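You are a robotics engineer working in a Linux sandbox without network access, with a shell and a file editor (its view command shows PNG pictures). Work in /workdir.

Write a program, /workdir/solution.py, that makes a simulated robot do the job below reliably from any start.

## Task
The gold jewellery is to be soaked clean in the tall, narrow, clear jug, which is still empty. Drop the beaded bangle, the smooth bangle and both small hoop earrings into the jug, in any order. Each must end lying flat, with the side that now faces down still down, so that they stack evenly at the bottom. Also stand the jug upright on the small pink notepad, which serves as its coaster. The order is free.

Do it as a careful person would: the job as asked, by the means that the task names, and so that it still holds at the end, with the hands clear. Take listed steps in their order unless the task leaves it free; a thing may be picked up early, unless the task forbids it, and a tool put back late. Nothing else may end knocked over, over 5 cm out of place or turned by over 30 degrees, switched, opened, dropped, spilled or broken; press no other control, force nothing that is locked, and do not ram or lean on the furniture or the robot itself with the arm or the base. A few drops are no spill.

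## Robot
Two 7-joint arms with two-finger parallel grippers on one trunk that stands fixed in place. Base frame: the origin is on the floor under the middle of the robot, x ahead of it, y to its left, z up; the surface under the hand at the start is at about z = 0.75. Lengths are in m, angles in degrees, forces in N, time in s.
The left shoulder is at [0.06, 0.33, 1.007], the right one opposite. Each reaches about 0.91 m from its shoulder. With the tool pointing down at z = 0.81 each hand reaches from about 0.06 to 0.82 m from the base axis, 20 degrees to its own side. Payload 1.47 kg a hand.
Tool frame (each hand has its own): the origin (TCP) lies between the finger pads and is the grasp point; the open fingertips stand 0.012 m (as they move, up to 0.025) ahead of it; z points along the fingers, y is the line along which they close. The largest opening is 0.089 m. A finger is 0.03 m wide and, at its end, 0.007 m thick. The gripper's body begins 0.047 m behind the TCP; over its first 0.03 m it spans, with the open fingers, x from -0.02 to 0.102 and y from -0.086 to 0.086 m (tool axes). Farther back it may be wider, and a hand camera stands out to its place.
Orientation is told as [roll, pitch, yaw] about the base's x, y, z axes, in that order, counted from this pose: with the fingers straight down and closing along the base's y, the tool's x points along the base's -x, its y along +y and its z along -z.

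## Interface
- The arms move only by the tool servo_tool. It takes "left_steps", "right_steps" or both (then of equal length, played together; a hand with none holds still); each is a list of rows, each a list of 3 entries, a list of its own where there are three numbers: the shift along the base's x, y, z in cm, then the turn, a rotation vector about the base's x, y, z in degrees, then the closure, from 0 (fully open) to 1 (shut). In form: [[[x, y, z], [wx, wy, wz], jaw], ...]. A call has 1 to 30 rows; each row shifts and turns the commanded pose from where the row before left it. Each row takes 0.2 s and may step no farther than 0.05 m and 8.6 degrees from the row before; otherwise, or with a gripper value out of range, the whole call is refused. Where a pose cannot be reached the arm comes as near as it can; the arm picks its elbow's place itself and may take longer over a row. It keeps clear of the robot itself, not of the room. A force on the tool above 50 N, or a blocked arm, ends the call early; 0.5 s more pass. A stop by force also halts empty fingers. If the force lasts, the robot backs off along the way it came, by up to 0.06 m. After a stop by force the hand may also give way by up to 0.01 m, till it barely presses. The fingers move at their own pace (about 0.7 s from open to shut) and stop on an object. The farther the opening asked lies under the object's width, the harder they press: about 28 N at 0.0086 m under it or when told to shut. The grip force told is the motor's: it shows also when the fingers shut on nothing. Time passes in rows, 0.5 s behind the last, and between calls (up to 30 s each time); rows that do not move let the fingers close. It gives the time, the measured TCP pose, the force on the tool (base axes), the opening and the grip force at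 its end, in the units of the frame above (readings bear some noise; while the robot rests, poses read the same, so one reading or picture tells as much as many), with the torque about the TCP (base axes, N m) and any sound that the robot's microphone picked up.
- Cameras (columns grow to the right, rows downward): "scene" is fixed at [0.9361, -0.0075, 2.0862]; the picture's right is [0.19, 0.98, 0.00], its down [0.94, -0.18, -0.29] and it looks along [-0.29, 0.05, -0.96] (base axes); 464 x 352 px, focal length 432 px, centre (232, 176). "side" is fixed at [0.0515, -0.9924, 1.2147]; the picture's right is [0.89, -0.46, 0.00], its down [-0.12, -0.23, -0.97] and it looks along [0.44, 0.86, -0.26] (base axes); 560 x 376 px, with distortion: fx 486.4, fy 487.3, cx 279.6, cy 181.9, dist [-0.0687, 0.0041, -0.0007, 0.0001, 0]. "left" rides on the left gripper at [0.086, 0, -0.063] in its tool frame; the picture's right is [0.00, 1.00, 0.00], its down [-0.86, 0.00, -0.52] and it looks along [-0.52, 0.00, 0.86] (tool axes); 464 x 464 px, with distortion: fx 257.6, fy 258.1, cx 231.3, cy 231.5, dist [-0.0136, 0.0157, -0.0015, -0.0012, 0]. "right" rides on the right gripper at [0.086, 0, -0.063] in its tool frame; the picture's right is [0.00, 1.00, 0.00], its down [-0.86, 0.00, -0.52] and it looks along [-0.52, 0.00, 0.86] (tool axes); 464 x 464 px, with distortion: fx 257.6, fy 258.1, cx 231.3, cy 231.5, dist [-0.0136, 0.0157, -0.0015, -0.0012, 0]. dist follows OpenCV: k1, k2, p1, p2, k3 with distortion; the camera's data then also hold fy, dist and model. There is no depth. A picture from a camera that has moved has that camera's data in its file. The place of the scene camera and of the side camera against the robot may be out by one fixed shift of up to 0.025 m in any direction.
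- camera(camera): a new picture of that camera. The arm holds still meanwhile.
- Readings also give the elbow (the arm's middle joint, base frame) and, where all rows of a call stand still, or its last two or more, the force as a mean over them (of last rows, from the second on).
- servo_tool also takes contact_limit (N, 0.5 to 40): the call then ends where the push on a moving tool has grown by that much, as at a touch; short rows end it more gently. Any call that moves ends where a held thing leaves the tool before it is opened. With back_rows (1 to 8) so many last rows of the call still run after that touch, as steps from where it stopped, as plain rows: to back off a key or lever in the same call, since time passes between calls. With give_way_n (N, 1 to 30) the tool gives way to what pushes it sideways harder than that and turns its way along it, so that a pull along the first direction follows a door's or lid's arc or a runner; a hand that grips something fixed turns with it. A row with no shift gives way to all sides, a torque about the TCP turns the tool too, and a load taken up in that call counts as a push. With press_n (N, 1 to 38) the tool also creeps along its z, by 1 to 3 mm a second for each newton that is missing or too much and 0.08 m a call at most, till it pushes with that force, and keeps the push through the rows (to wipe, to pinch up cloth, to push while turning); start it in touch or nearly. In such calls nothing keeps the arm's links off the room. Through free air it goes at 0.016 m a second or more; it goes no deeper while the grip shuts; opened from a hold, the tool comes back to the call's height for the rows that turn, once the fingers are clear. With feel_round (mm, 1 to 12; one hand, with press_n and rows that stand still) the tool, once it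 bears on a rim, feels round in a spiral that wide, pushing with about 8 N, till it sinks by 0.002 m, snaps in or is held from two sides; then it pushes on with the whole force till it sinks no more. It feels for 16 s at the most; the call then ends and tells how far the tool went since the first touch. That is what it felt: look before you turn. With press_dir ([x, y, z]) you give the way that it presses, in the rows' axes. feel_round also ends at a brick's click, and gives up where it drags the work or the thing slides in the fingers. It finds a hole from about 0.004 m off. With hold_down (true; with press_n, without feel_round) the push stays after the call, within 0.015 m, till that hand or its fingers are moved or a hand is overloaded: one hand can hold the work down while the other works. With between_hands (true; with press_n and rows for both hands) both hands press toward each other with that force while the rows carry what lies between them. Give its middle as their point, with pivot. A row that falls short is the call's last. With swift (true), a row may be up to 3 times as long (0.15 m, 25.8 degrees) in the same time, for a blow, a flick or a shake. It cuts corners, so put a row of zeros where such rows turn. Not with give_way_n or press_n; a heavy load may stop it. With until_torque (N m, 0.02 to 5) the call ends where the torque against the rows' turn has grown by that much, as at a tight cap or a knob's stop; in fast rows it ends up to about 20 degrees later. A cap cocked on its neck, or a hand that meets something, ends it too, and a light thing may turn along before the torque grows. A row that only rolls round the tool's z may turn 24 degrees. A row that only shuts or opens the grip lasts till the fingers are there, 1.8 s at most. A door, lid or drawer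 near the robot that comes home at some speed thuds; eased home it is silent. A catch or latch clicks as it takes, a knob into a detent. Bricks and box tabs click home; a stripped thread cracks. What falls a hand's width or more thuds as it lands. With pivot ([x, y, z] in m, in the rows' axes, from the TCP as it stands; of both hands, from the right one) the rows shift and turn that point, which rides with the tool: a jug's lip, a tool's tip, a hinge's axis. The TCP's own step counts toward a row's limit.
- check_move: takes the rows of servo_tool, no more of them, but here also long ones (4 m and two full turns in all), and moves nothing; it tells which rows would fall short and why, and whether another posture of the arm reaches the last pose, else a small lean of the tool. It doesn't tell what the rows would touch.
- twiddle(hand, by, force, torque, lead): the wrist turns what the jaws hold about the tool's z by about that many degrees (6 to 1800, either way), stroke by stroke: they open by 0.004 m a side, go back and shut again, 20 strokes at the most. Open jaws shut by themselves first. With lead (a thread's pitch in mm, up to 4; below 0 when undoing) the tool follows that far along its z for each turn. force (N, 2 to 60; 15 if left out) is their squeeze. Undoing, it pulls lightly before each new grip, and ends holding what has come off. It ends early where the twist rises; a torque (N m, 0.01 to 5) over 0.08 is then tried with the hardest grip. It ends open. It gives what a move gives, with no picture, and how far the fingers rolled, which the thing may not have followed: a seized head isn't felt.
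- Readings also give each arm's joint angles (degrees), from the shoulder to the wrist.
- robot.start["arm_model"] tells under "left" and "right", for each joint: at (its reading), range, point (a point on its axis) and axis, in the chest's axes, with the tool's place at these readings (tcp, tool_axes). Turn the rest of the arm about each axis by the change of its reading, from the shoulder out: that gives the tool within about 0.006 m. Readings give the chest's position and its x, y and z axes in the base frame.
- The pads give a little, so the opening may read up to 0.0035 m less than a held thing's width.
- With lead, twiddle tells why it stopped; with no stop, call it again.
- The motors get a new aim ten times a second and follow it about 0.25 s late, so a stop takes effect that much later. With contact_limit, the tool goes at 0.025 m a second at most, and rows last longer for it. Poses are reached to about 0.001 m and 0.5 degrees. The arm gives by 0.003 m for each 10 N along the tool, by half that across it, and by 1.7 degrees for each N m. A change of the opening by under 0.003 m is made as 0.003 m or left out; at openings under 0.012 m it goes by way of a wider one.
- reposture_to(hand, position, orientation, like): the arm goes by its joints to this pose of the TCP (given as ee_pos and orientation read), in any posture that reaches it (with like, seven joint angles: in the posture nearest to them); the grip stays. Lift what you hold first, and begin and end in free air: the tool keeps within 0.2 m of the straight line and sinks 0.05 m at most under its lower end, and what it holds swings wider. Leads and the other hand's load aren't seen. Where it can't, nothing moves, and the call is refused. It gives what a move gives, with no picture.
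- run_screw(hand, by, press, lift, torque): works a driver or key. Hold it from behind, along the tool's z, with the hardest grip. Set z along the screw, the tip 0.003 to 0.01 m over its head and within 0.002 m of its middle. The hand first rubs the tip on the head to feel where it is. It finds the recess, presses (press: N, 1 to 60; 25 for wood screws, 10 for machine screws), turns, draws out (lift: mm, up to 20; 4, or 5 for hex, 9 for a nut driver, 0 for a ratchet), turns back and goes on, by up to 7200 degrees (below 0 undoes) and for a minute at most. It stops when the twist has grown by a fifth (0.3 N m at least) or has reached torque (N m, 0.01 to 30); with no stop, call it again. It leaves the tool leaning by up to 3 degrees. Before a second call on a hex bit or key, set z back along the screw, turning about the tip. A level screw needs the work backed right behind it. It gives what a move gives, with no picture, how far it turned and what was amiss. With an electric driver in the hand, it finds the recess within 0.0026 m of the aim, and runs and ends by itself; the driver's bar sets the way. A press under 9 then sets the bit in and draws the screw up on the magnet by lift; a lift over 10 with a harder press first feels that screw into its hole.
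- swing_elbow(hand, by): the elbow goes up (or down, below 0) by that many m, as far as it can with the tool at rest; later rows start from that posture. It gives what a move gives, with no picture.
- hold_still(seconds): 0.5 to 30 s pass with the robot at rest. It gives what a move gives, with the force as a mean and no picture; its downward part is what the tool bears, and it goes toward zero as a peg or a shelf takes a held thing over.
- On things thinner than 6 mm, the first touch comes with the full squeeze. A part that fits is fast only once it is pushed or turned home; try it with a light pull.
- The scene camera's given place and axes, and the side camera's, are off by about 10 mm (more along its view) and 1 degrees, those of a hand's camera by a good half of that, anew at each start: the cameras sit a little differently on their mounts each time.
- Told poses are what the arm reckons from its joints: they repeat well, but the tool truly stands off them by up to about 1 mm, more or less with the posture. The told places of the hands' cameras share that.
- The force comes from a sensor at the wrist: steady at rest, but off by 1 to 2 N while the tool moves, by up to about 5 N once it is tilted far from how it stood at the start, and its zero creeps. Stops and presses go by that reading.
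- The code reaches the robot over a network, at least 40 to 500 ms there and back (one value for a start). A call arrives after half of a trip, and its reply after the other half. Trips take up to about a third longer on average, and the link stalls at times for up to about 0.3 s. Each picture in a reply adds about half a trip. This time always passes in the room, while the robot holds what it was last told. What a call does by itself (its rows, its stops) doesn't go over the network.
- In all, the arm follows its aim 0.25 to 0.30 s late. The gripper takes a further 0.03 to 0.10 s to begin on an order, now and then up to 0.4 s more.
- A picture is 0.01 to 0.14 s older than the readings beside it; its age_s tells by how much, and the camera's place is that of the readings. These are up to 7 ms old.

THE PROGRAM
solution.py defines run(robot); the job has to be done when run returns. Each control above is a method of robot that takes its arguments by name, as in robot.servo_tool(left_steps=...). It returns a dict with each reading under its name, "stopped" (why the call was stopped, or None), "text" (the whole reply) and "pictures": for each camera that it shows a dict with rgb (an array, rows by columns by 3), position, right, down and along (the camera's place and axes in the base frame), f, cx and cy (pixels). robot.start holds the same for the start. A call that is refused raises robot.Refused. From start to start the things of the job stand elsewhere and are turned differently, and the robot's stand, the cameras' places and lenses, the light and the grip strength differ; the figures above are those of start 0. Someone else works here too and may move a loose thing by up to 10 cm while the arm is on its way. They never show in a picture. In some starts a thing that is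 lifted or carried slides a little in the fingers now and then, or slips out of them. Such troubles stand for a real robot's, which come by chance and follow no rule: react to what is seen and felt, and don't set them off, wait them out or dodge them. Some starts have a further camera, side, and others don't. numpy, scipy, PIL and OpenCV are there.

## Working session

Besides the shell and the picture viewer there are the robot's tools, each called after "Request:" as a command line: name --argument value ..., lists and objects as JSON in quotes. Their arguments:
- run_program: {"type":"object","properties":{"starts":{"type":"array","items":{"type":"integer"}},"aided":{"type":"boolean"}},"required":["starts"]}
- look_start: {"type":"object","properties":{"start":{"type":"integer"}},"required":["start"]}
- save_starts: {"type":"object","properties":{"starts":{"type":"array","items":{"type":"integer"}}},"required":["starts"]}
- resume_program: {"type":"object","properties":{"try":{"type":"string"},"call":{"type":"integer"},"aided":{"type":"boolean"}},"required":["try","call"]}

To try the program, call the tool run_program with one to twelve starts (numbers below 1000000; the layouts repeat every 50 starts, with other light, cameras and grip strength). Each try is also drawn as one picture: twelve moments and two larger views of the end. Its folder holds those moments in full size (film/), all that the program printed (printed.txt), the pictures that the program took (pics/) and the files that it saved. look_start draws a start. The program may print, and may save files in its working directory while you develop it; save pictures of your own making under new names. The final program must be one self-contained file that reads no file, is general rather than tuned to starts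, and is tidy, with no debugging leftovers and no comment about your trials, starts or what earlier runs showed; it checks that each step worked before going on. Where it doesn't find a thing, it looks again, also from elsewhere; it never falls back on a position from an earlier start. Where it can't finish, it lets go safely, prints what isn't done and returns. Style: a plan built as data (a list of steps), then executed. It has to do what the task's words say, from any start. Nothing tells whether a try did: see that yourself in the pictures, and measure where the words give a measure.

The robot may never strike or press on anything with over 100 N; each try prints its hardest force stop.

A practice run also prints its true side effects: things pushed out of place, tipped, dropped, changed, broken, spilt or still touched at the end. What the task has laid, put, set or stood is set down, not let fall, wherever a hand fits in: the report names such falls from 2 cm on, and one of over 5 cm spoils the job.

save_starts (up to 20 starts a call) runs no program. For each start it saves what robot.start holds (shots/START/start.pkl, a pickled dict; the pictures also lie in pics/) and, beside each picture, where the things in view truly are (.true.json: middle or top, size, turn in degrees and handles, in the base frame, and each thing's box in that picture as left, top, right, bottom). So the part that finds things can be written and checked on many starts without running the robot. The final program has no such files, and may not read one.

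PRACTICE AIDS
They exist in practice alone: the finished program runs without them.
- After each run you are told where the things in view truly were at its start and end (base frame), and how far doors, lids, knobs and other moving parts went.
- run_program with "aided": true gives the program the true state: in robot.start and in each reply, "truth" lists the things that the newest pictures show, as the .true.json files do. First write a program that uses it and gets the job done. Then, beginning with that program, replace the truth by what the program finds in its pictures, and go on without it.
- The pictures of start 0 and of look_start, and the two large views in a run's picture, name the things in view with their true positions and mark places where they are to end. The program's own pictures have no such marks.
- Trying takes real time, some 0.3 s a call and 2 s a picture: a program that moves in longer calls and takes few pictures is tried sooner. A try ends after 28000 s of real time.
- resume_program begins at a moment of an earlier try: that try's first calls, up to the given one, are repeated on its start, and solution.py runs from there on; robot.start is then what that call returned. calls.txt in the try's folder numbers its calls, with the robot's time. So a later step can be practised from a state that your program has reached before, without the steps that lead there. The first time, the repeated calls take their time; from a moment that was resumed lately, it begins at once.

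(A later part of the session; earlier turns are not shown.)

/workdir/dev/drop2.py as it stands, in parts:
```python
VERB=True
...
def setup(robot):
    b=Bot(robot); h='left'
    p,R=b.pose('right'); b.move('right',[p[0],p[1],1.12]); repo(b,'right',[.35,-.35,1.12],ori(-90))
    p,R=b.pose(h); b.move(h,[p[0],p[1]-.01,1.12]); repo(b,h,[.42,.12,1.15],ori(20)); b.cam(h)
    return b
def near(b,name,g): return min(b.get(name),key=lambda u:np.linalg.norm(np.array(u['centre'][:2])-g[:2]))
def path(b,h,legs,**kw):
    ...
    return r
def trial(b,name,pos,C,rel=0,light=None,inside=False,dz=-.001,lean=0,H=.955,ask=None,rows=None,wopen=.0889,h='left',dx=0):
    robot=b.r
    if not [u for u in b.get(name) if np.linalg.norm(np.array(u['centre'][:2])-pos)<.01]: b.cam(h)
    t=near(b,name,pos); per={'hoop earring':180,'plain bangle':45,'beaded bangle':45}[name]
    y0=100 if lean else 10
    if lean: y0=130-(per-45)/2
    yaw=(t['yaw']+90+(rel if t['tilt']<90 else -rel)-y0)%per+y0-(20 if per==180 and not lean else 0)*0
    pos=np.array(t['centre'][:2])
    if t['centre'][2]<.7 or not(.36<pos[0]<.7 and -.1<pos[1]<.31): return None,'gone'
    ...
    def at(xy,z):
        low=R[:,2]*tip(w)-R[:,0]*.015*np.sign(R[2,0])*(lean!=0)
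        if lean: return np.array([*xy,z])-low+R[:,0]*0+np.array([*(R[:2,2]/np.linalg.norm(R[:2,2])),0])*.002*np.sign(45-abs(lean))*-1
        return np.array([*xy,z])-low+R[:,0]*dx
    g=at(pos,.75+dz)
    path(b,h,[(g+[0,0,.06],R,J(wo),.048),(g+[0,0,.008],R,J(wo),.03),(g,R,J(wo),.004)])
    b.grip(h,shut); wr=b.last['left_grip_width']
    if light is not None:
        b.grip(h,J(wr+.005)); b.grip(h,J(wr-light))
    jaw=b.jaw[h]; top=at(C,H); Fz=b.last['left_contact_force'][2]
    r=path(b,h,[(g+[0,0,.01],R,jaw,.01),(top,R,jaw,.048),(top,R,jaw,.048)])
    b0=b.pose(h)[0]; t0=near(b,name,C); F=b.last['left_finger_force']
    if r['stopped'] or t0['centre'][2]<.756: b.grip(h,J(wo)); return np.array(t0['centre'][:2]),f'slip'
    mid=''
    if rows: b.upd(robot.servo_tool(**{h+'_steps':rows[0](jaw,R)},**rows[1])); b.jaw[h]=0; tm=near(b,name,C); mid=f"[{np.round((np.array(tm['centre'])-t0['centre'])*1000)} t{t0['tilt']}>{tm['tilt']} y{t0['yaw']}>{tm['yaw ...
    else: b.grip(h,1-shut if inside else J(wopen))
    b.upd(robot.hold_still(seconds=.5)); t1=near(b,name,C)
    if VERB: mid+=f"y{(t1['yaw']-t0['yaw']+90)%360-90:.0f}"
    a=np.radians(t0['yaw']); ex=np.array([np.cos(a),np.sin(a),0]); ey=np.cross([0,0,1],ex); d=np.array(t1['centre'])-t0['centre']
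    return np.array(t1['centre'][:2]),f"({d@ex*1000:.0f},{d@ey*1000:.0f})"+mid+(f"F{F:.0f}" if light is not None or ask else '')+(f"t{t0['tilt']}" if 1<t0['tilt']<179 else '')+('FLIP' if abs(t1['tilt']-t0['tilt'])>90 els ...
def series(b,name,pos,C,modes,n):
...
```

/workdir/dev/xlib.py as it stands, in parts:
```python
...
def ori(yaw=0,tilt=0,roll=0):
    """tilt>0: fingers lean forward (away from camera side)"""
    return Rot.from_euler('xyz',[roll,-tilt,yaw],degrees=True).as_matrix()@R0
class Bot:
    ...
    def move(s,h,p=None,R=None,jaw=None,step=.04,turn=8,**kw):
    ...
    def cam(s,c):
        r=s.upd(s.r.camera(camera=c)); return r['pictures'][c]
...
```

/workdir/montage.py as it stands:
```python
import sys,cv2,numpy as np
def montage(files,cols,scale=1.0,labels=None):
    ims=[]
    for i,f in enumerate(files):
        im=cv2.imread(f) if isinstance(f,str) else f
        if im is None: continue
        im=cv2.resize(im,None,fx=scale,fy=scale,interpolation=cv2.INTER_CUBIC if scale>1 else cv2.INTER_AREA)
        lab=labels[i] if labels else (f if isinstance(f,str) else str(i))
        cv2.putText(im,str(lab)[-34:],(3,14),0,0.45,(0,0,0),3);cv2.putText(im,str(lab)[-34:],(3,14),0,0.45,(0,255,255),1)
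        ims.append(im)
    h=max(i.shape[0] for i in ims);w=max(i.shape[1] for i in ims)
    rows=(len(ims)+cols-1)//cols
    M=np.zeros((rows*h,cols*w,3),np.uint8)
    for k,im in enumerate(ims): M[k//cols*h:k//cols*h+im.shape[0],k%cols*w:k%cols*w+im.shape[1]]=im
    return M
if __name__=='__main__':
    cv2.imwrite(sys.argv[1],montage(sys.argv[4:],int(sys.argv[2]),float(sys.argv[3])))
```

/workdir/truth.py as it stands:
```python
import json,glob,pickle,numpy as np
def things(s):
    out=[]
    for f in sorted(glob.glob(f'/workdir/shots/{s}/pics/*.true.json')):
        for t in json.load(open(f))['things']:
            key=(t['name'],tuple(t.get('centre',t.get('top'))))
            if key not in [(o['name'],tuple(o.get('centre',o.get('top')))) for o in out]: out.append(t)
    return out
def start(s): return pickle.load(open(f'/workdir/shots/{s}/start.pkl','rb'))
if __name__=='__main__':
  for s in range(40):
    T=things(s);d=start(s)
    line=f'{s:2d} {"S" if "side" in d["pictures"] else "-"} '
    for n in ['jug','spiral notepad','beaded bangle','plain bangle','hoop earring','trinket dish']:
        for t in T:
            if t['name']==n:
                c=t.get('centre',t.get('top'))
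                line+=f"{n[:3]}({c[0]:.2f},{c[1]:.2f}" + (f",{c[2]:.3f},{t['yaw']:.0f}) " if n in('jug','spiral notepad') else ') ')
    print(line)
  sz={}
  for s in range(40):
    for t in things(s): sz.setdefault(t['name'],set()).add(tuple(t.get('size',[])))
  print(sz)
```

Request:
run_program --starts '[27]' --aided true

```text
start 27: the program ran to its end; ended at 433 s after 249 calls; force stops 0; side effects: none; picture: runs/019_start27/film.png
truly, at the start (base frame, m): beaded bangle middle [0.603, 0.112, 0.755], turned -163.0 degrees; jug top [0.538, -0.136, 0.758], turned -15.0 degrees; plain bangle middle [0.425, 0.289, 0.753], turned 13.0 degrees; hoop earring middle [0.556, 0.22, 0.752], turned 160.0 degrees; hoop earring middle [0.384, 0.04, 0.752], turned -157.0 degrees; water jug middle [0.561, -0.142, 0.855], turned -15.0 degrees; spiral notepad middle [0.791, 0.005, 0.754], turned 179.0 degrees; trinket dish middle [0.643, 0.365, 0.759], turned 0.0 degrees; scented candle middle [0.768, 0.247, 0.806], turned -40.0 degrees; notebook cover middle [0.49, -0.473, 0.757], turned to 0.0 degrees (shut 178.0, open 0.0)
truly, at the end (base frame, m): beaded bangle middle [0.605, 0.112, 0.755], turned -163.0 degrees; jug top [0.532, -0.161, 0.758], turned 2.0 degrees; plain bangle middle [0.425, 0.289, 0.753], turned 13.0 degrees; hoop earring middle [0.556, 0.22, 0.752], turned 160.0 degrees; hoop earring middle [0.494, 0.054, 0.752], turned 174.0 degrees; water jug middle [0.556, -0.16, 0.855], turned 2.0 degrees; spiral notepad middle [0.791, 0.005, 0.754], turned 179.0 degrees; scented candle middle [0.768, 0.247, 0.806], turned -40.0 degrees; trinket dish middle [0.643, 0.365, 0.759], turned 0.0 degrees; notebook cover middle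 [0.49, -0.473, 0.757], turned to 0.0 degrees (shut 178.0, open 0.0); ribbon marker middle [0.355, -0.546, 0.733]; round tray middle [0.825, 0.288, 0.757], turned 0.0 degrees; scented candle middle [0.812, 0.342, 0.806], turned 0.0 degrees; green pen middle [0.513, -0.564, 0.763], turned -1.0 degrees; scented candle middle [0.865, 0.268, 0.8], turned -75.0 degrees
truly, parts that move: notebook cover turns from 178 (shut) to 0 (open) degrees: 0 at the start, 0 to 0 on the way, 0 at the end
repo right [ -4. -35.   0. 123.   0.  92. -94.] -> [ -4. -35.  -0. 123.  -0.  92. -94.] err 0.0 dt 2.4
repo left [  30.  -10.   -0.   97.    0.   92. -130.] -> [  30.  -10.    0.   97.    0.   93. -130.] err 0.0 dt 1.8
0.01 (2,0)y-1 (0,0)y0 (1,-0)y-1 (1,-0)y-1F0
0.02 (4,0)y-1 (5,0)y0 (1,-0)y-5 (1,-0)y-3F1
0.03 (7,-0)y1 (5,-0)y0 (6,-2)y-7 (2,-1)y-5F1
0.04 (14,-0)y-3 (16,0)y0 (2,-6)y-21 (3,-1)y-5F0
0.05 (10,1)y180FLIP (5,1)y169FLIP (9,-3)y-7 (10,-11)y-22F1
0.06 (47,44)y52 (18,-1)y182FLIP (-20,-6)y203FLIP (7,-3)y-7F1
0.07 (21,-1)y173FLIP (13,-0)y181FLIP (-0,3)y88FLIP (0,-2)y226F0FLIP
0.085 (10,-0)y180FLIP (21,-0)y118FLIP (-3,-20)y-60 (-8,22)y73F1FLIP
0.1 (83,1)y-6 (69,57)y40 (-4,-15)y-72FLIP (13,-6)y-14F0
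0.12 (21,-5)y-73FLIP (66,-17)y1FLIP (-1,11)y19FLIP (18,6)y232F0FLIP
0.14 (40,-1)y182FLIP (59,1)y174FLIP (8,5)y108FLIP (9,0)y225F0FLIP
```

```bash
cd /workdir && grep -l -i block runs/*/printed.txt; grep -i -B3 -A3 block runs/011*/printed.txt | cut -c1-260 | head -50; python3 - <<'EOF'
from truth import *
import numpy as np
d=start(30); print(d.keys()); m=d['arm_model']['left']
for k,v in m.items(): print(k,v)
print(d['text'][:1500])
EOF
```

```text
runs/004_start23/printed.txt
runs/005_start23/printed.txt
runs/009_start10/printed.txt
runs/010_start27/printed.txt
runs/011_start30/printed.txt
repo right [ -4. -35.   0. 123.   0.  92. -94.] -> [ -4. -35.   0. 123.   0.  92. -94.] err 0.0 dt 2.1
repo left [  30.  -10.   -0.   97.   -0.   92. -130.] -> [  30.  -10.    0.   97.    0.   93. -130.] err 0.0 dt 2.1
   STOPPED stopped in row 3 (left hand): the arm was blocked (upper arm on something outside); the commanded pose is now the measured one
   off left [-0.0459  0.      0.0854] [-0.5  0.3 74. ]
   STOPPED stopped in row 10 (left hand): the arm was blocked (upper arm on something outside); the commanded pose is now the measured one
full (0,8) (-1,12) (3,-0) (-44,-39)FLIP (0,-8) (20,21) (-0,2)
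small (3,8) (2,6) (-0,26) (0,0) (1,-2) (-5,-18) (0,-11)
lightfull (0,0)F0 (0,0)F0 (0,0)F0 (0,0)F0 (-1,0)F0 (0,0)F0 (0,0)F0
dict_keys(['stopped', 'text', 'time', 'left_ee_pos', 'left_orientation', 'left_contact_force', 'left_ft_torque', 'left_grip_width', 'left_finger_force', 'left_joint angles', 'left_elbow', 'right_ee_pos', 'right_orientation', 'right_contact_force', 'right_ft_torque', 'right_grip_width', 'right_finger_force', 'right_joint angles', 'right_elbow', 'chest position', 'chest axes', 'pictures', 'arm_model'])
at [78.15, -30.98, -46.63, 124.22, -22.43, 79.06, -139.64]
range [[-175.0, 175.0], [-116.0, 118.0], [-175.0, 175.0], [-3.0, 181.0], [-175.0, 175.0], [-95.0, 178.0], [-175.0, 175.0]]
point [[0.06, 0.33, 0.0], [0.06, 0.33, 0.0], [0.029, 0.4776, 0.2512], [0.0727, 0.4552, 0.2698], [0.3583, 0.2509, 0.2751], [0.3583, 0.2509, 0.2751], [0.4162, 0.2017, 0.1781]]
axis [[0.0, 0.0, -1.0], [0.9787, 0.2053, 0.0], [0.1057, -0.5037, -0.8574], [0.544, 0.751, -0.3742], [-0.7477, 0.6363, 0.1899], [0.6481, 0.7615, 0.0004], [-0.0002, -0.0004, 1.0]]
slides [False, False, False, False, False, False, False]
tcp [0.4163, 0.2018, 0.0283]
tool_axes [[-1.0, 0.0006, -0.0002], [0.0006, 1.0, 0.0004], [0.0002, 0.0004, -1.0]]
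time: 0.0
left_ee_pos: [0.4164, 0.2018, 1.0353]
left_orientation: [0.0, 0.0, 0.0]
left_contact_force: [0.0, 0.0, 0.0]
left_ft_torque: [0.0, 0.0, 0.0]
left_grip_width: 0.0887
left_finger_force: 0.1
left_joint angles: [78.2, -31.0, -46.6, 124.2, -22.4, 79.1, -139.6]
left_elbow: [0.0731, 0.4548, 1.2769]
right_ee_pos: [0.4489, -0.113, 1.0343]
right_orientation: [0.0, 0.0, 0.0]
right_contact_force: [0.0, 0.0, 0.0]
right_ft_torque: [0.0, 0.0, 0.0]
right_grip_width: 0.0887
right_finger_force: 0.1
right_joint angles: [33.8, -6.5, -4.3, 113.0, -0.5, 73.5, -150.4]
right_elbow: [0.0778, -0.3231, 1.3039]
chest position: [-0.0001, -0.0, 1.007]
chest axes: [[1.0, 0.0, 0.0], [0.0, 1.0, 0.0], [0.0, 0.0, 1.0]]
```

```bash
cd /workdir && python3 - <<'EOF'
from truth import *
import numpy as np
for s in range(40):
    d=start(s); p=d['pictures']
    di=[t for t in things(s) if t['name']=='trinket dish']
    print(s,di[0]['centre'][:2] if di else None,np.round(p['scene']['position'],2),np.round(p['side']['position'],2) if 'side' in p else None,np.round(d['left_ee_pos'],2),np.round(d['left_elbow'],2),np.round(d['right_ee_pos'],2))
EOF
```

```text
0 [0.643, 0.365] [ 0.94 -0.01  2.09] [ 0.05 -0.99  1.21] [0.41 0.22 1.09] [0.01 0.38 1.3 ] [ 0.44 -0.15  1.06]
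1 [0.493, 0.415] [0.24 0.13 1.78] [-0.29  1.09  1.4 ] [0.37 0.47 1.07] [0.01 0.25 1.29] [ 0.46 -0.01  1.  ]
2 [0.593, 0.365] [ 0.48 -0.15  1.75] [ 0.8  -1.04  1.21] [0.43 0.35 1.02] [0.03 0.22 1.28] [ 0.38 -0.08  1.09]
3 [0.693, 0.365] [0.42 0.09 2.08] [ 0.88 -0.72  1.24] [0.5  0.29 1.01] [0.09 0.41 1.29] [ 0.43 -0.17  1.07]
4 [0.643, 0.365] [ 0.7  -0.19  1.75] [0.51 0.84 1.25] [0.46 0.27 1.01] [0.06 0.42 1.29] [ 0.38 -0.11  1.1 ]
5 [0.593, 0.365] [0.58 0.21 1.66] [ 0.08 -0.6   1.09] [0.4  0.23 1.1 ] [0.03 0.44 1.28] [ 0.45 -0.1   1.01]
6 [0.593, 0.365] [0.48 0.3  1.67] [0.63 0.81 1.17] [0.45 0.38 1.02] [0.05 0.25 1.29] [ 0.46 -0.02  1.05]
7 [0.493, 0.415] [0.19 0.13 1.78] [ 0.92 -0.52  1.27] [0.45 0.39 1.  ] [0.04 0.29 1.3 ] [ 0.39 -0.03  1.07]
8 [0.693, 0.365] [0.75 0.1  1.76] [ 0.16 -0.62  1.15] [0.43 0.18 1.01] [0.04 0.36 1.3 ] [ 0.44 -0.15  1.01]
9 None [ 0.49 -0.02  1.7 ] [0.79 0.86 1.07] [0.37 0.28 1.1 ] [-0.02  0.45  1.27] [ 0.52 -0.09  1.05]
10 [0.643, 0.365] [0.73 0.11 1.66] [0.91 0.68 1.08] [0.37 0.27 1.08] [-0.02  0.42  1.28] [ 0.38 -0.1   1.07]
11 [0.643, 0.365] [ 0.68 -0.09  1.78] [1.03 0.66 1.26] [0.47 0.29 1.  ] [0.06 0.38 1.3 ] [ 0.38 -0.11  1.1 ]
12 [0.643, 0.365] [ 0.5  -0.17  1.76] [ 0.05 -0.99  1.15] [0.48 0.28 1.03] [0.08 0.43 1.29] [ 0.47 -0.14  1.01]
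13 [0.643, 0.415] [0.77 0.16 1.71] [0.42 0.87 1.2 ] [0.42 0.33 1.02] [0.01 0.21 1.27] [ 0.38 -0.07  1.09]
14 [0.593, 0.365] [0.68 0.09 1.76] [ 0.96 -0.53  1.23] [0.42 0.2  1.09] [0.09 0.47 1.27] [ 0.46 -0.08  1.03]
15 [0.693, 0.415] [0.52 0.07 1.74] [0.84 0.83 1.18] [0.42 0.33 1.07] [0.03 0.18 1.26] [ 0.39 -0.03  1.09]
16 [0.593, 0.365] [0.61 0.23 1.71] [ 0.65 -0.38  1.99] [0.41 0.22 1.06] [0.07 0.47 1.27] [ 0.46 -0.06  1.01]
17 [0.643, 0.415] [0.48 0.3  1.74] [ 1.05 -0.39  1.2 ] [0.46 0.47 1.07] [0.08 0.26 1.3 ] [ 0.46 -0.07  1.01]
18 [0.693, 0.365] [ 0.79 -0.12  1.67] [0.94 0.68 1.14] [0.49 0.32 1.04] [0.08 0.43 1.29] [ 0.44 -0.13  1.04]
19 [0.643, 0.365] [ 0.74 -0.08  1.69] [0.67 0.77 1.19] [0.4  0.22 1.04] [0.03 0.44 1.28] [ 0.45 -0.12  1.01]
20 [0.693, 0.365] [ 0.43 -0.14  1.64] [0.89 0.76 1.12] [0.46 0.28 1.03] [0.04 0.36 1.3 ] [ 0.38 -0.1   1.1 ]
21 [0.593, 0.365] [0.44 0.18 1.77] [0.66 0.9  1.2 ] [0.53 0.34 1.04] [0.12 0.22 1.28] [ 0.38 -0.09  1.07]
22 [0.643, 0.365] [ 0.64 -0.03  1.75] [ 0.2  -0.68  1.07] [0.4  0.24 1.1 ] [0.01 0.42 1.29] [ 0.38 -0.1   1.1 ]
23 [0.643, 0.365] [ 0.57 -0.08  1.73] [0.77 0.8  1.12] [0.48 0.25 1.02] [0.08 0.42 1.29] [ 0.43 -0.18  1.05]
24 None [0.61 0.18 1.73] [0.7  0.85 1.2 ] [0.4  0.24 1.11] [0.03 0.44 1.28] [ 0.45 -0.1   1.03]
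25 [0.643, 0.365] [ 0.31 -0.05  1.7 ] [ 0.21 -0.61  1.08] [0.38 0.27 1.06] [-0.03  0.4   1.28] [ 0.55 -0.09  1.01]
26 [0.493, 0.415] [ 0.47 -0.26  2.11] [ 0.75 -0.67  1.25] [0.44 0.31 1.  ] [0.03 0.43 1.29] [ 0.39 -0.04  1.05]
27 [0.643, 0.365] [ 0.68 -0.07  1.71] [0.4  0.82 1.17] [0.42 0.19 1.05] [0.05 0.41 1.29] [ 0.45 -0.11  1.01]
28 [0.693, 0.365] [0.47 0.06 1.73] [0.96 0.67 1.24] [0.42 0.2  1.07] [0.03 0.37 1.3 ] [ 0.37 -0.12  1.1 ]
29 [0.693, 0.415] [0.46 0.14 1.68] [0.95 0.72 1.23] [0.43 0.31 1.05] [0.02 0.2  1.27] [ 0.39 -0.04  1.07]
30 [0.593, 0.365] [ 0.63 -0.14  1.71] [ 0.84 -1.07  1.1 ] [0.42 0.2  1.04] [0.07 0.45 1.28] [ 0.45 -0.11  1.03]
31 [0.643, 0.415] [0.69 0.2  1.72] [ 0.95 -0.88  1.17] [0.47 0.47 1.09] [0.08 0.29 1.3 ] [ 0.39 -0.03  1.08]
32 [0.643, 0.365] [ 0.48 -0.2   1.73] [0.55 0.8  1.22] [0.41 0.21 1.07] [0.05 0.43 1.29] [ 0.42 -0.19  1.04]
33 [0.643, 0.365] [0.73 0.05 1.7 ] [0.79 0.84 1.18] [0.4  0.24 1.05] [0.02 0.43 1.28] [ 0.51 -0.1   1.02]
34 [0.493, 0.415] [ 0.49 -0.1   2.14] [ 0.74 -0.7   1.18] [0.43 0.31 1.02] [0.03 0.44 1.28] [ 0.39 -0.05  1.07]
35 [0.593, 0.415] [ 0.58 -0.14  1.73] [ 0.91 -0.63  1.18] [0.39 0.25 1.1 ] [0.06 0.5  1.25] [ 0.38 -0.09  1.08]
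36 [0.693, 0.365] [ 0.65 -0.14  1.71] [ 0.05 -0.6   1.06] [0.4  0.23 1.07] [0.02 0.41 1.29] [ 0.52 -0.1   1.02]
37 [0.643, 0.365] [0.76 0.08 2.01] [0.73 0.76 1.14] [0.48 0.39 1.1 ] [0.08 0.23 1.29] [ 0.46 -0.06  1.04]
38 [0.643, 0.365] [0.73 0.02 1.71] [ 0.05 -0.54  1.18] [0.4  0.23 1.07] [0.02 0.41 1.29] [ 0.38 -0.08  1.09]
39 None [ 0.69 -0.01  1.77] [0.87 0.8  1.15] [0.36 0.15 1.1 ] [0.03 0.42 1.29] [ 0.42 -0.2   1.02]
```

```bash
cd /workdir && grep -i -h -A3 block runs/004*/printed.txt runs/005*/printed.txt runs/009_start10/printed.txt runs/010*/printed.txt | cut -c1-260 | head -30; python3 montage.py pics/m.png 3 1.15 shots/{35,34,26,31,14,3}/pics/000_side.png shots/{34,26,1}/pics/000_scene.png
```

```text
   STOPPED stopped in row 3 (left hand): the arm was blocked (forearm on something outside); the commanded pose is now the measured one
   off left [ 0.1094 -0.1689 -0.0726] [-0.4  0.4 -0.4]
--- 45 0.085 0.172
at t 9.5 [0.5108, -0.1258, 0.9223] [0.4, -44.8, 21.9] F [0.0, 0.2, 0.0] T [-0.01, 0.0, -0.01] w 0.0489 0.1 q [87.1, -4.4, -72.4, 135.6, -120.2, -2.8, -67.8]
--
   STOPPED stopped in row 1 (left hand): the arm was blocked (forearm on something outside); the commanded pose is now the measured one
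   off left [ 0.0029 -0.0078 -0.0042] [-1.  -0.1  0.1]
 t 4.7 [0.4553, 0.2814, 1.0274] [1.0, 0.1, -0.1] F [0.0, 0.1, 0.1] T [-0.01, 0.01, 0.0] w 0.0889 0.1 q [66.6, -25.6, -49.4, 122.0, -20.7, 76.6, -154.8]
[0.0591, 0.434, 1.2861]
--
   STOPPED stopped in row 6 (left hand): the arm was blocked (hand on something outside); the commanded pose is now the measured one
   off left [0.0168 0.0037 0.041 ] [ 4.2 -2.9  0.1]
   STOPPED stopped in row 23 (left hand): the force on the tool passed its limit at 52 N (the readings are from after the stop); the commanded pose is now the measured one
   off left [0.0183 0.0054 0.041 ] [ 4.  -1.3  0.2]
--
   STOPPED stopped in row 6 (left hand): the arm was blocked (hand on something outside); the commanded pose is now the measured one
   off left [ 0.0132 -0.0009  0.0396] [ 3.4 -1.7 -0.1]
   STOPPED stopped in row 22 (left hand): the arm was blocked (hand on something outside); the commanded pose is now the measured one
   off left [ 0.0139 -0.0015  0.0398] [ 3.9 -1.4  0.1]
beaded bangle tilt 0 0.0 23.1 [-4.2, -2.0, 0.4]
   off left [0.006  0.007  0.0096] [ 0.5  0.2 -0.1]
--
   STOPPED stopped in row 12 (left hand): the arm was blocked (forearm on something outside); the commanded pose is now the measured one
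   off left [ 0.0081 -0.0318  0.0015] [ -0.5  -0.5 -13.1]
hoop  rel 90 gap 0 w 0.0 held [-182. -112.  978.] 0 -> d [0. 0.] dyaw 0 tilt 0
   STOPPED stopped in row 14 (left hand): the arm was blocked (forearm on something outside); the commanded pose is now the measured one
   off left [ 0.0044 -0.0123 -0.0002] [-0.3 -0.  -5.5]
hoop  rel 0 gap 90 w 0.0 held [-112.  183.  977.] 0 -> d [0. 0.] dyaw 0 tilt 0
   STOPPED stopped in row 6 (left hand): the arm was blocked (forearm on something outside); the commanded pose is now the measured one
   STOPPED stopped in row 1 (left hand): the force on the tool passed its limit at 50 N (the readings are from after the stop); the commanded pose is now the measured one
```

View /workdir/pics/m.png

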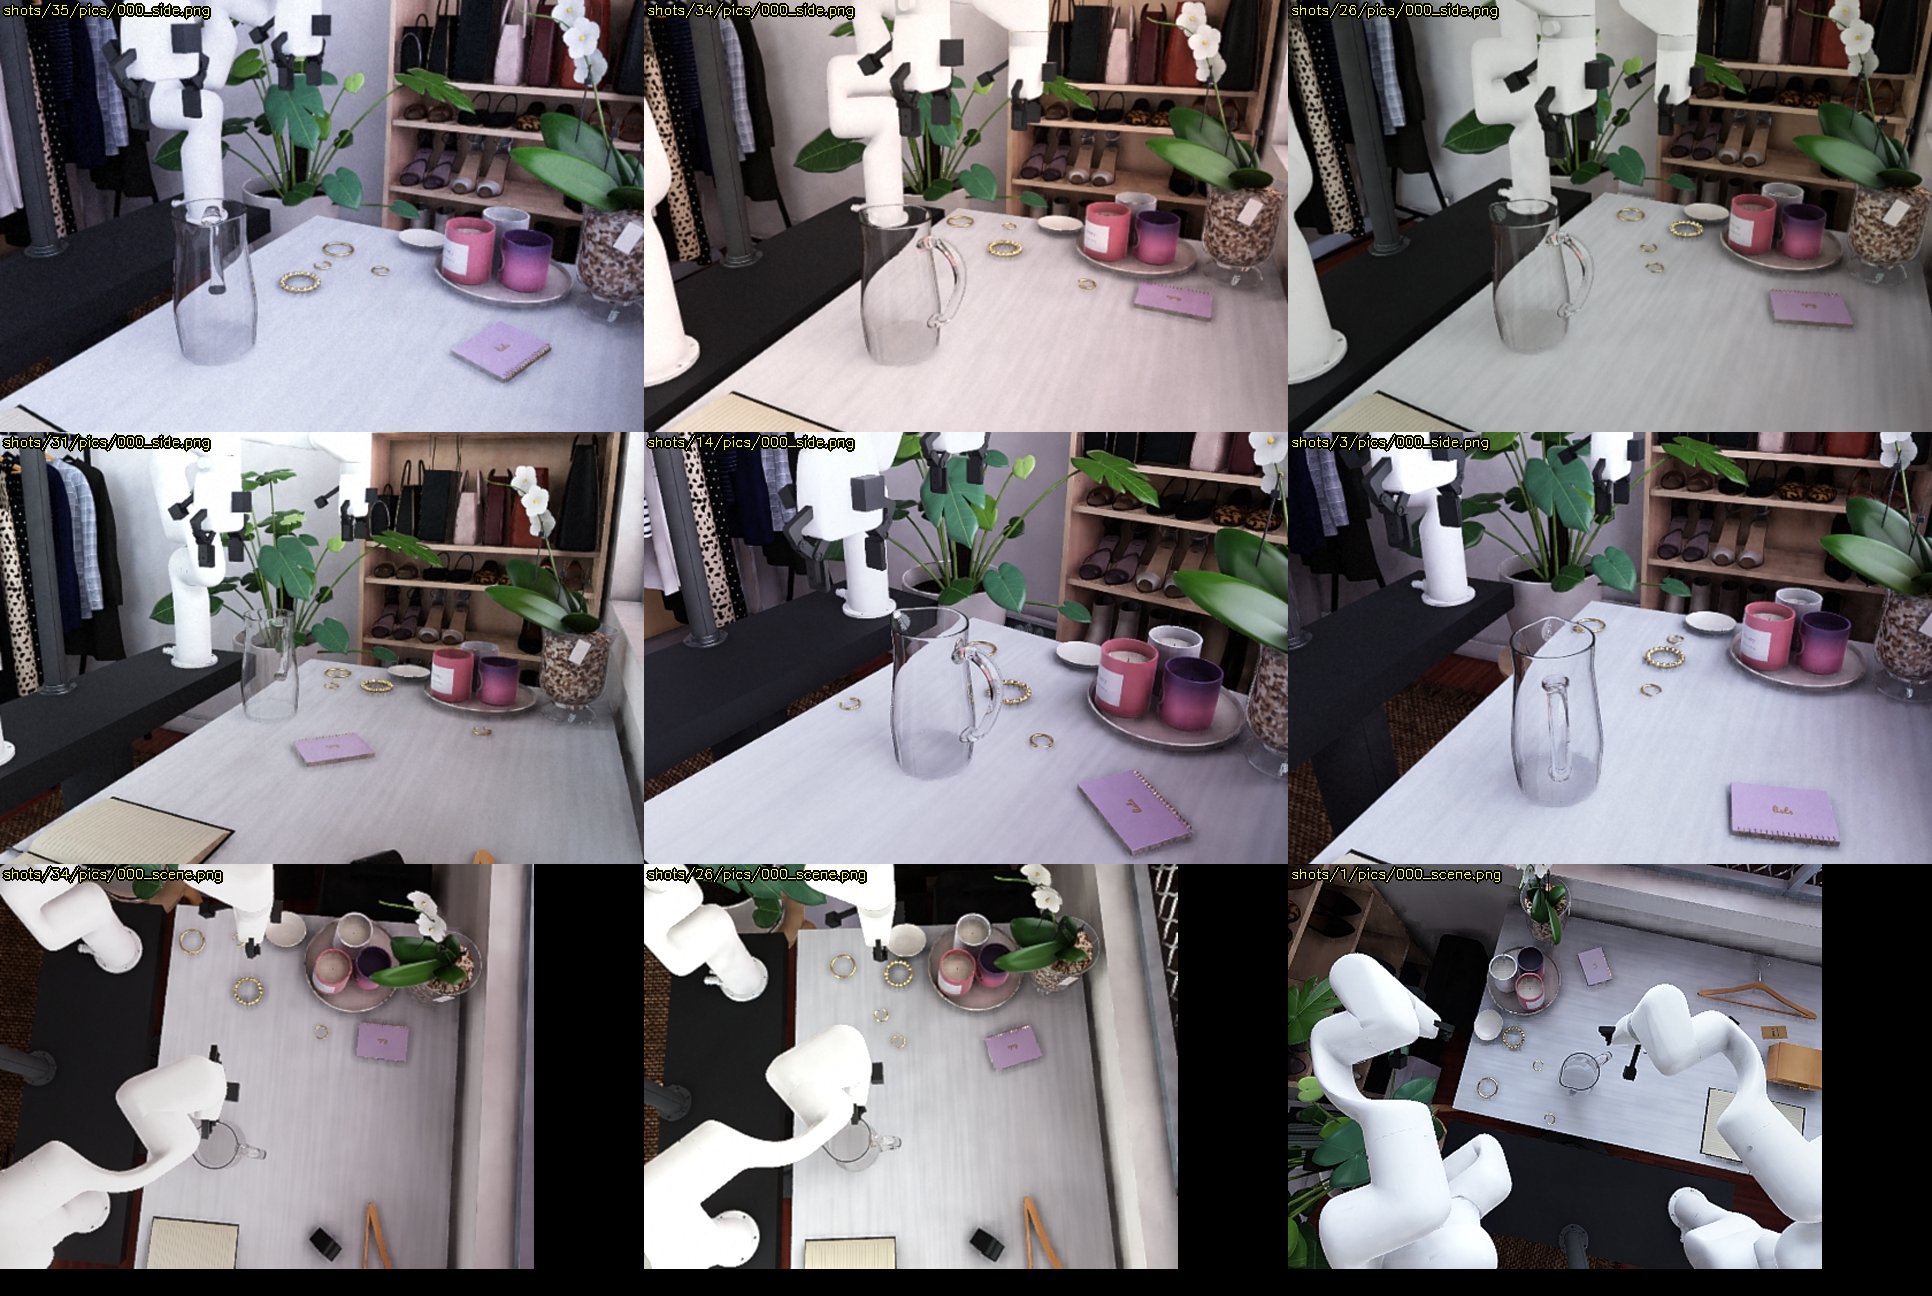

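```bash
cd /workdir && python3 - <<'EOF'
s=open('/workdir/dev/drop2.py').read()
s=s.replace("return np.array([*xy,z])-low+R[:,0]*dx","return np.array([*xy,z])-low-dx*np.array([np.cos(np.radians(t['yaw'])),np.sin(np.radians(t['yaw'])),0])")
s=s.replace("""if VERB: mid+=f"y{(t1['yaw']-t0['yaw']+90)%360-90:.0f}\"""","""if VERB: mid+=f"y{(t1['yaw']-t0['yaw']+90)%360-90:.0f}w{wr*1000:.1f}a{(t0['yaw']-yaw-90+90)%180-90:.0f}\"""")
open('/workdir/dev/drop2.py','w').write(s)
EOF
cat > dev/e12.py <<'EOF'
def run(robot):
    b=setup(robot); h='left'; C=np.array([.47,.07]); R=ori(20); name='hoop earring'
    first=abs(robot.start['left_ee_pos'][1]-.19)<.012
    pos=np.array([.39,.03]); b.move(h,[*(pos-[.0,.03]),1.0],R); b.cam(h); pos=np.array(near(b,name,pos)['centre'][:2])
    M=[dict(rel=r) for r in range(0,91,11)] if first else [dict(rel=90,dx=d) for d in [0,.011,.014,.016,.018,.020,.022]]
    for m in M:
        out=[]
        for k in [{},dict(light=.0007)]:
            pos,s=trial(b,name,pos,C,H=.79,dz=-.003,**m,**k); out.append(s)
            if pos is None: break
        print(m,' '.join(out))
        if pos is None: break
EOF
cat dev/xlib.py dev/drop2.py dev/e12.py > solution.py
```

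```text
(no output)
```

Request:
run_program --starts '[27,69]' --aided true

```text
start 27: the program ran to its end; ended at 181 s after 115 calls; force stops 0; side effects: none; picture: runs/020_start27/film.png
truly, at the start (base frame, m): beaded bangle middle [0.603, 0.112, 0.755], turned -163.0 degrees; jug top [0.538, -0.136, 0.758], turned -15.0 degrees; plain bangle middle [0.425, 0.289, 0.753], turned 13.0 degrees; hoop earring middle [0.556, 0.22, 0.752], turned 160.0 degrees; hoop earring middle [0.384, 0.04, 0.752], turned -157.0 degrees; water jug middle [0.561, -0.142, 0.855], turned -15.0 degrees; spiral notepad middle [0.791, 0.005, 0.754], turned 179.0 degrees; trinket dish middle [0.643, 0.365, 0.759], turned 0.0 degrees; scented candle middle [0.768, 0.247, 0.806], turned -40.0 degrees; notebook cover middle [0.49, -0.473, 0.757], turned to 0.0 degrees (shut 178.0, open 0.0)
truly, at the end (base frame, m): beaded bangle middle [0.603, 0.112, 0.755], turned -163.0 degrees; jug top [0.538, -0.136, 0.758], turned -15.0 degrees; plain bangle middle [0.425, 0.289, 0.753], turned 13.0 degrees; hoop earring middle [0.556, 0.22, 0.752], turned 160.0 degrees; hoop earring middle [0.453, 0.068, 0.752], turned -172.0 degrees; water jug middle [0.561, -0.142, 0.855], turned -15.0 degrees; spiral notepad middle [0.791, 0.005, 0.754], turned 179.0 degrees; trinket dish middle [0.643, 0.365, 0.759], turned 0.0 degrees; scented candle middle [0.768, 0.247, 0.806], turned -40.0 degrees; notebook cover middle [0.49, -0.473, 0.757], turned to 0.0 degrees (shut 178.0, open 0.0); round tray middle [0.825, 0.288, 0.757], turned 0.0 degrees; ribbon marker middle [0.355, -0.546, 0.733]; scented candle middle [0.812, 0.342, 0.806], turned 0.0 degrees; scented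 candle middle [0.865, 0.268, 0.8], turned -75.0 degrees; green pen middle [0.513, -0.564, 0.763], turned -1.0 degrees
truly, parts that move: notebook cover turns from 178 (shut) to 0 (open) degrees: 0 at the start, 0 to 0 on the way, 0 at the end
repo right [ -4. -35.   0. 123.   0.  92. -94.] -> [ -4. -35.  -0. 123.  -0.  92. -94.] err 0.0 dt 2.3
repo left [  30.  -10.   -0.   97.    0.   92. -130.] -> [  30.  -10.    0.   97.   -0.   92. -130.] err 0.0 dt 1.8
{'rel': 0} (13,-1)y2w32.0a0 (9,0)y-1w32.0a0F3
{'rel': 11} (11,0)y-1w32.3a1 (3,1)y0w32.3a0F2
{'rel': 22} (9,5)y5w36.0a-22 (9,5)y6w36.0a-22F0
{'rel': 33} (11,2)y3w36.0a-33 (4,3)y2w36.0a-33F3
{'rel': 44} (6,-6)y-26w35.3a-44 (4,-3)y-5w35.3a-45F0
{'rel': 55} (12,0)y1w35.3a-55 (13,-6)y-6w35.3a-55F0
{'rel': 66} (9,-6)y-4w36.0a-67 (10,-2)y-2w36.0a-66F3
{'rel': 77} (10,-3)y-9w36.0a-77 (4,-5)y-5w36.0a-77F2
{'rel': 88} (12,1)y3w35.3a-88 (15,0)y1w35.3a-88F3

start 69: the program ran to its end; ended at 148 s after 91 calls; force stops 0; side effects: none; picture: runs/020_start69/film.png
truly, at the start (base frame, m): beaded bangle middle [0.593, 0.176, 0.755], turned 89.0 degrees; jug top [0.569, -0.083, 0.758], turned 151.0 degrees; plain bangle middle [0.41, 0.15, 0.753], turned -17.0 degrees; hoop earring middle [0.501, 0.166, 0.752], turned -64.0 degrees; hoop earring middle [0.405, 0.014, 0.752], turned -76.0 degrees; water jug middle [0.548, -0.071, 0.855], turned 151.0 degrees; spiral notepad middle [0.789, -0.03, 0.754], turned -120.0 degrees; trinket dish middle [0.643, 0.365, 0.759], turned 0.0 degrees; notebook cover middle [0.49, -0.473, 0.757], turned to 0.0 degrees (shut 178.0, open 0.0)
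truly, at the end (base frame, m): beaded bangle middle [0.593, 0.176, 0.755], turned 89.0 degrees; jug top [0.578, -0.07, 0.758], turned 125.0 degrees; plain bangle middle [0.41, 0.15, 0.753], turned -17.0 degrees; hoop earring middle [0.501, 0.166, 0.752], turned -64.0 degrees; hoop earring middle [0.471, 0.064, 0.752], turned -71.0 degrees; water jug middle [0.565, -0.05, 0.855], turned 125.0 degrees; spiral notepad middle [0.789, -0.03, 0.754], turned -120.0 degrees; trinket dish middle [0.643, 0.365, 0.759], turned 0.0 degrees; scented candle middle [0.768, 0.247, 0.806], turned -40.0 degrees; notebook cover middle [0.49, -0.473, 0.757], turned to 0.0 degrees (shut 178.0, open 0.0); round tray middle [0.825, 0.288, 0.757], turned 0.0 degrees; scented candle middle [0.812, 0.342, 0.806], turned 0.0 degrees; ribbon marker middle [0.355, -0.546, 0.733]; scented candle middle [0.865, 0.268, 0.8], turned -75.0 degrees; green pen middle [0.513, -0.564, 0.763], turned -1.0 degrees
truly, parts that move: notebook cover turns from 178 (shut) to 0 (open) degrees: 0 at the start, 0 to 0 on the way, 0 at the end
repo right [ -4. -35.  -0. 123.  -0.  92. -94.] -> [ -4. -35.  -0. 123.   0.  92. -94.] err 0.0 dt 2.8
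repo left [  30.  -10.   -0.   97.   -0.   92. -130.] -> [  30.  -10.    0.   97.    0.   92. -130.] err 0.0 dt 1.7
{'rel': 90, 'dx': 0} (6,-0)y0w35.2a89 (11,0)y1w35.2a-90F3
{'rel': 90, 'dx': 0.011} (15,-0)y-1w35.2a89 (18,-1)y1w35.2a-90F2
{'rel': 90, 'dx': 0.014} (15,-0)y0w34.8a-90 (7,0)y1w34.8a-90F1
{'rel': 90, 'dx': 0.016} (10,0)y0w34.4a-90 (14,-4)y-7w34.4a-89F1
{'rel': 90, 'dx': 0.018} (4,1)y4w34.0a-90 (0,1)y-1w34.0a-89F0
{'rel': 90, 'dx': 0.02} (5,1)y10w33.5a-90 (7,1)y1w33.5a-90F2
{'rel': 90, 'dx': 0.022} (6,-1)y0w33.2a-90 (8,-2)y-4w33.2a-90F2
```

```bash
cd /workdir && for d in runs/0*; do n=$(grep -c "left the tool" $d/printed.txt); s=$(grep -o "slip" $d/printed.txt | wc -l); echo "$d calls $(wc -l < $d/calls.txt) lost $n slip $s"; done; grep -h -B1 -A2 "left the tool" runs/00[6-9]*/printed.txt runs/01[0-4]*/printed.txt | cut -c1-200 | head -60; head -30 runs/018*/calls.txt | cut -c1-200
```

```text
runs/003_start2 calls 40 lost 0 slip 0
runs/004_start23 calls 192 lost 0 slip 0
runs/005_start23 calls 16 lost 0 slip 0
runs/006_start19 calls 77 lost 2 slip 0
runs/007_start19 calls 105 lost 1 slip 0
runs/008_start25 calls 113 lost 0 slip 0
runs/008_start27 calls 113 lost 0 slip 0
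runs/008_start32 calls 112 lost 1 slip 0
runs/009_start10 calls 129 lost 2 slip 0
runs/009_start19 calls 55 lost 1 slip 0
runs/009_start20 calls 55 lost 0 slip 0
runs/009_start21 calls 64 lost 1 slip 0
runs/009_start29 calls 55 lost 0 slip 0
runs/010_start27 calls 291 lost 0 slip 0
runs/011_start30 calls 362 lost 0 slip 0
runs/012_start32 calls 269 lost 0 slip 0
runs/013_start32 calls 172 lost 3 slip 9
runs/014_start32 calls 340 lost 3 slip 2
runs/015_start32 calls 193 lost 1 slip 0
runs/016_start32 calls 22 lost 0 slip 0
runs/017_start32 calls 53 lost 0 slip 0
runs/018_start32 calls 23 lost 1 slip 0
runs/019_start27 calls 249 lost 0 slip 0
runs/020_start27 calls 115 lost 0 slip 0
runs/020_start69 calls 91 lost 0 slip 0
  held [ 0.0002  0.0009 -0.0229] 1
   STOPPED stopped in row 5 (left hand): the held thing left the tool; the commanded pose is now the measured one
   off left [-2.060e-02  1.095e-01  1.000e-04] [-0.1 -0.4  0.3]
   off left [-0.0005  0.0006 -0.0083] [ 0.1 -0.1  0.2]
--
shut t 33.8 [0.4049, 0.0136, 0.7759] [-0.4, 0.2, 20.1] F [-0.1, 0.5, 3.1] T [-0.03, 0.05, -0.02] w 0.032 28.3 q [32.0, 18.4, 10.2, 129.3, -5.3, 32.4, -113.7]
   STOPPED stopped in row 2 (left hand): the held thing left the tool; the commanded pose is now the measured one
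  held [ 0.0041 -0.0079 -0.2478] 0
   off left [-0.0004  0.0002 -0.0288] [0.6 0.2 0.3]
--
  held [ 0.      0.0004 -0.0226] 0 0.0352 27.2
   STOPPED stopped in row 10 (left hand): the held thing left the tool; the commanded pose is now the measured one
   off left [ 0.0018 -0.0024  0.0036] [ 0.3  0.5 -0.1]
   STOPPED stopped in row 1 (left hand): the force on the tool passed its limit at 50 N (the readings are from after the stop); the commanded pose is now the measured one
--
--- 90 0.0345 -0.001 w 0.0351 1.2 Fz 1.1 | -22.5 0 0.7 | -22.4 0 1.1 | -22.3 0 0.8 | -22.7 0 0.7
   STOPPED stopped in row 7 (left hand): the held thing left the tool; the commanded pose is now the measured one
--- 90 0.034 -0.001 w 0.0351 27.0 Fz 3.1 | -22.8 0 27.8 | -22.9 0 27.3 | -22.4 0 26.4 LOST at 13.2
--- 90 0 -0.001 w 0.0351 27.4 Fz 3.0 | -22.4 0 27.9 | -22.9 0 27.8 | -22.0 0 28.3 | -22.5 0 28.3
--
hoop earring tilt 0 0.0353 26.5 [0.0, 0.4, 6.0]
   STOPPED stopped in row 5 (left hand): the held thing left the tool; the commanded pose is now the measured one
   off left [0.0314 0.0858 0.0002] [ 0.000e+00  1.000e-01 -1.157e+02]
  held [-0.0024  0.0612 -0.2242] 66
hoop earring tilt 0 0.0353 27.9 [0.3, 0.0, 2.8]
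   STOPPED stopped in row 8 (left hand): the held thing left the tool; the commanded pose is now the measured one
   off left [0.0004 0.0694 0.0007] [ -0.1   0.1 -63.8]
  held [ 0.0046 -0.0184 -0.2327] 85
--
  held [ 0.0002  0.0003 -0.0225] 1
   STOPPED stopped in row 3 (left hand): the held thing left the tool; the commanded pose is now the measured one
   IN hoop earring [-33.  -8.] 0.76 tilt 0 [0.757, 0.763]
   IN hoop earring [ -8. -32.] 0.76 tilt 0 [0.757, 0.763]
--
hoop earring tilt 0 0.0352 28.0 [-0.8, 0.4, 3.0]
   STOPPED stopped in row 5 (left hand): the held thing left the tool; the commanded pose is now the measured one
   off left [-0.0001 -0.0001 -0.0426] [0. 0. 0.]
  held [ 0.1081  0.1421 -0.1894] 98
--
repo left [  30.  -10.   -0.   97.   -0.   92. -130.] -> [  30.  -10.   -0.   97.   -0.   92. -130.] err 0.0 dt 1.5
   STOPPED stopped in row 1 (left hand): the held thing left the tool; the commanded pose is now the measured one
   STOPPED stopped in row 4 (left hand): the held thing left the tool; the commanded pose is now the measured one
   STOPPED stopped in row 1 (left hand): the held thing left the tool; the commanded pose is now the measured one
plain light.7 (0,0)F2 (-1,-0)F2 (4,22)F3 slip (0,2)F1 (0,0)F2 (-0,1)F3 (0,0)F2
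plain inside slip slip slip slip slip slip slip slip
--
{'name': 'plain bangle', 'centre': [0.392, 0.107, 0.753], 'size': [0.072, 0.072, 0.008], 'yaw': 176.0, 'tilt': 0, 'foot_top_z': [0.749, 0.757]}
   STOPPED stopped in row 3 (left hand): the held thing left the tool; the commanded pose is now the measured one
plain light.4 (-1,1)F0 (-1,-0)F2 (8,-20)F14 (0,0)F2 (0,-1)F0 (1,2)F4 slip (0,0)F3
plain light.7 deep (0,1)F3 (0,0)F2 (-1,1)F2 (0,0)F2 (0,0)F3 (-1,1)F2 (-0,1)F2 (0,0)F2
plain light.7 small (0,0)F3 (-1,-0)F2 (-9,-19)F2 (0,0)F2 (0,0)F1 (1,1)F4 slip (-0,-11)F0
   STOPPED stopped in row 1 (left hand): the held thing left the tool; the commanded pose is now the measured one
beade light.7 (0,0)F0 (-1,-0)F0 (-1,1)F1 (0,0)F0 (0,0)F1 (0,0)F1 (0,0)F1 (0,0)F0 (0,0)F1 (0,0)F0 (1,3)F9 (1,0)F0
   STOPPED stopped in row 1 (left hand): the held thing left the tool; the commanded pose is now the measured one
hoop  rel90 (120,12)F5 (88,-18)F4 (-137,-2)F4 (117,-9)F5FLIP (176,157)F2FLIP
hoop  rel0 (18,21)F2 (-38,6)F2t2FLIP (61,12)F2 (8,-9)F2FLIP gone
1 1.1 s servo_tool
2 3.7 s reposture_to
3 4.7 s servo_tool
4 6.2 s reposture_to
5 6.3 s camera
6 8.1 s servo_tool
7 8.2 s camera
8 10.6 s servo_tool
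9 12.0 s servo_tool
10 14.2 s servo_tool
11 14.3 s camera
12 15.9 s servo_tool
13 16.9 s servo_tool
14 19.1 s servo_tool
15 19.1 s camera
16 22.8 s servo_tool
17 24.2 s servo_tool
18 26.0 s servo_tool
19 27.0 s servo_tool
20 32.6 s servo_tool
21 32.7 s camera
22 35.0 s servo_tool
23 36.9 s servo_tool
```

```bash
cd /workdir && python3 - <<'EOF'
s=open('/workdir/dev/drop2.py').read()
s=s.replace("h='left',dx=0):","h='left',dx=0,pre=0):")
s=s.replace("""    r=path(b,h,[(g+[0,0,.01],R,jaw,.01),(top,R,jaw,.048),(top,R,jaw,.048)])""","""    ga=np.radians(t['yaw']); Q=Rot.from_rotvec(np.radians(pre)*np.array([-np.sin(ga),np.cos(ga),0])).as_matrix(); R2=Q@R; top=top+(R[:,2]-R2[:,2])*.0225
    r=path(b,h,[(g+[0,0,.01],R,jaw,.01),(g+[0,0,.03],R,jaw,.03),(top,R2,jaw,.048),(top,R2,jaw,.048)])""")
s=s.replace("""w{wr*1000:.1f}a{(t0['yaw']-yaw-90+90)%180-90:.0f}""","")
s=s.replace("""+(f"t{t0['tilt']}" if 1<t0['tilt']<179 else '')""","").replace("abs(t1['tilt']-t0['tilt'])>90","abs(t1['tilt']-t['tilt'])>90")
open('/workdir/dev/drop2.py','w').write(s)
EOF
cat > dev/e13.py <<'EOF'
def run(robot):
    b=setup(robot); h='left'; C=np.array([.47,.10]); R=ori(20); name='hoop earring'
    first=abs(robot.start['pictures']['scene']['position'][0]-.68)<.006
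    pos=np.array([.39,.03]); b.move(h,[*(pos-[.0,.03]),1.0],R); b.cam(h); pos=np.array(near(b,name,pos)['centre'][:2])
    H=.79 if first else .83; print(H)
    for pre in [-20,-10,-4,4,10,15,20,25,32]:
        out=[]
        for k in [{},dict(light=.0007)]:
            pos,s=trial(b,name,pos,C,H=H,dz=-.003,rel=90,pre=pre,**k); out.append(s)
            if pos is None: break
        print(pre,' '.join(out))
        if pos is None: break
EOF
cat dev/xlib.py dev/drop2.py dev/e13.py > solution.py
```

```text
(no output)
```

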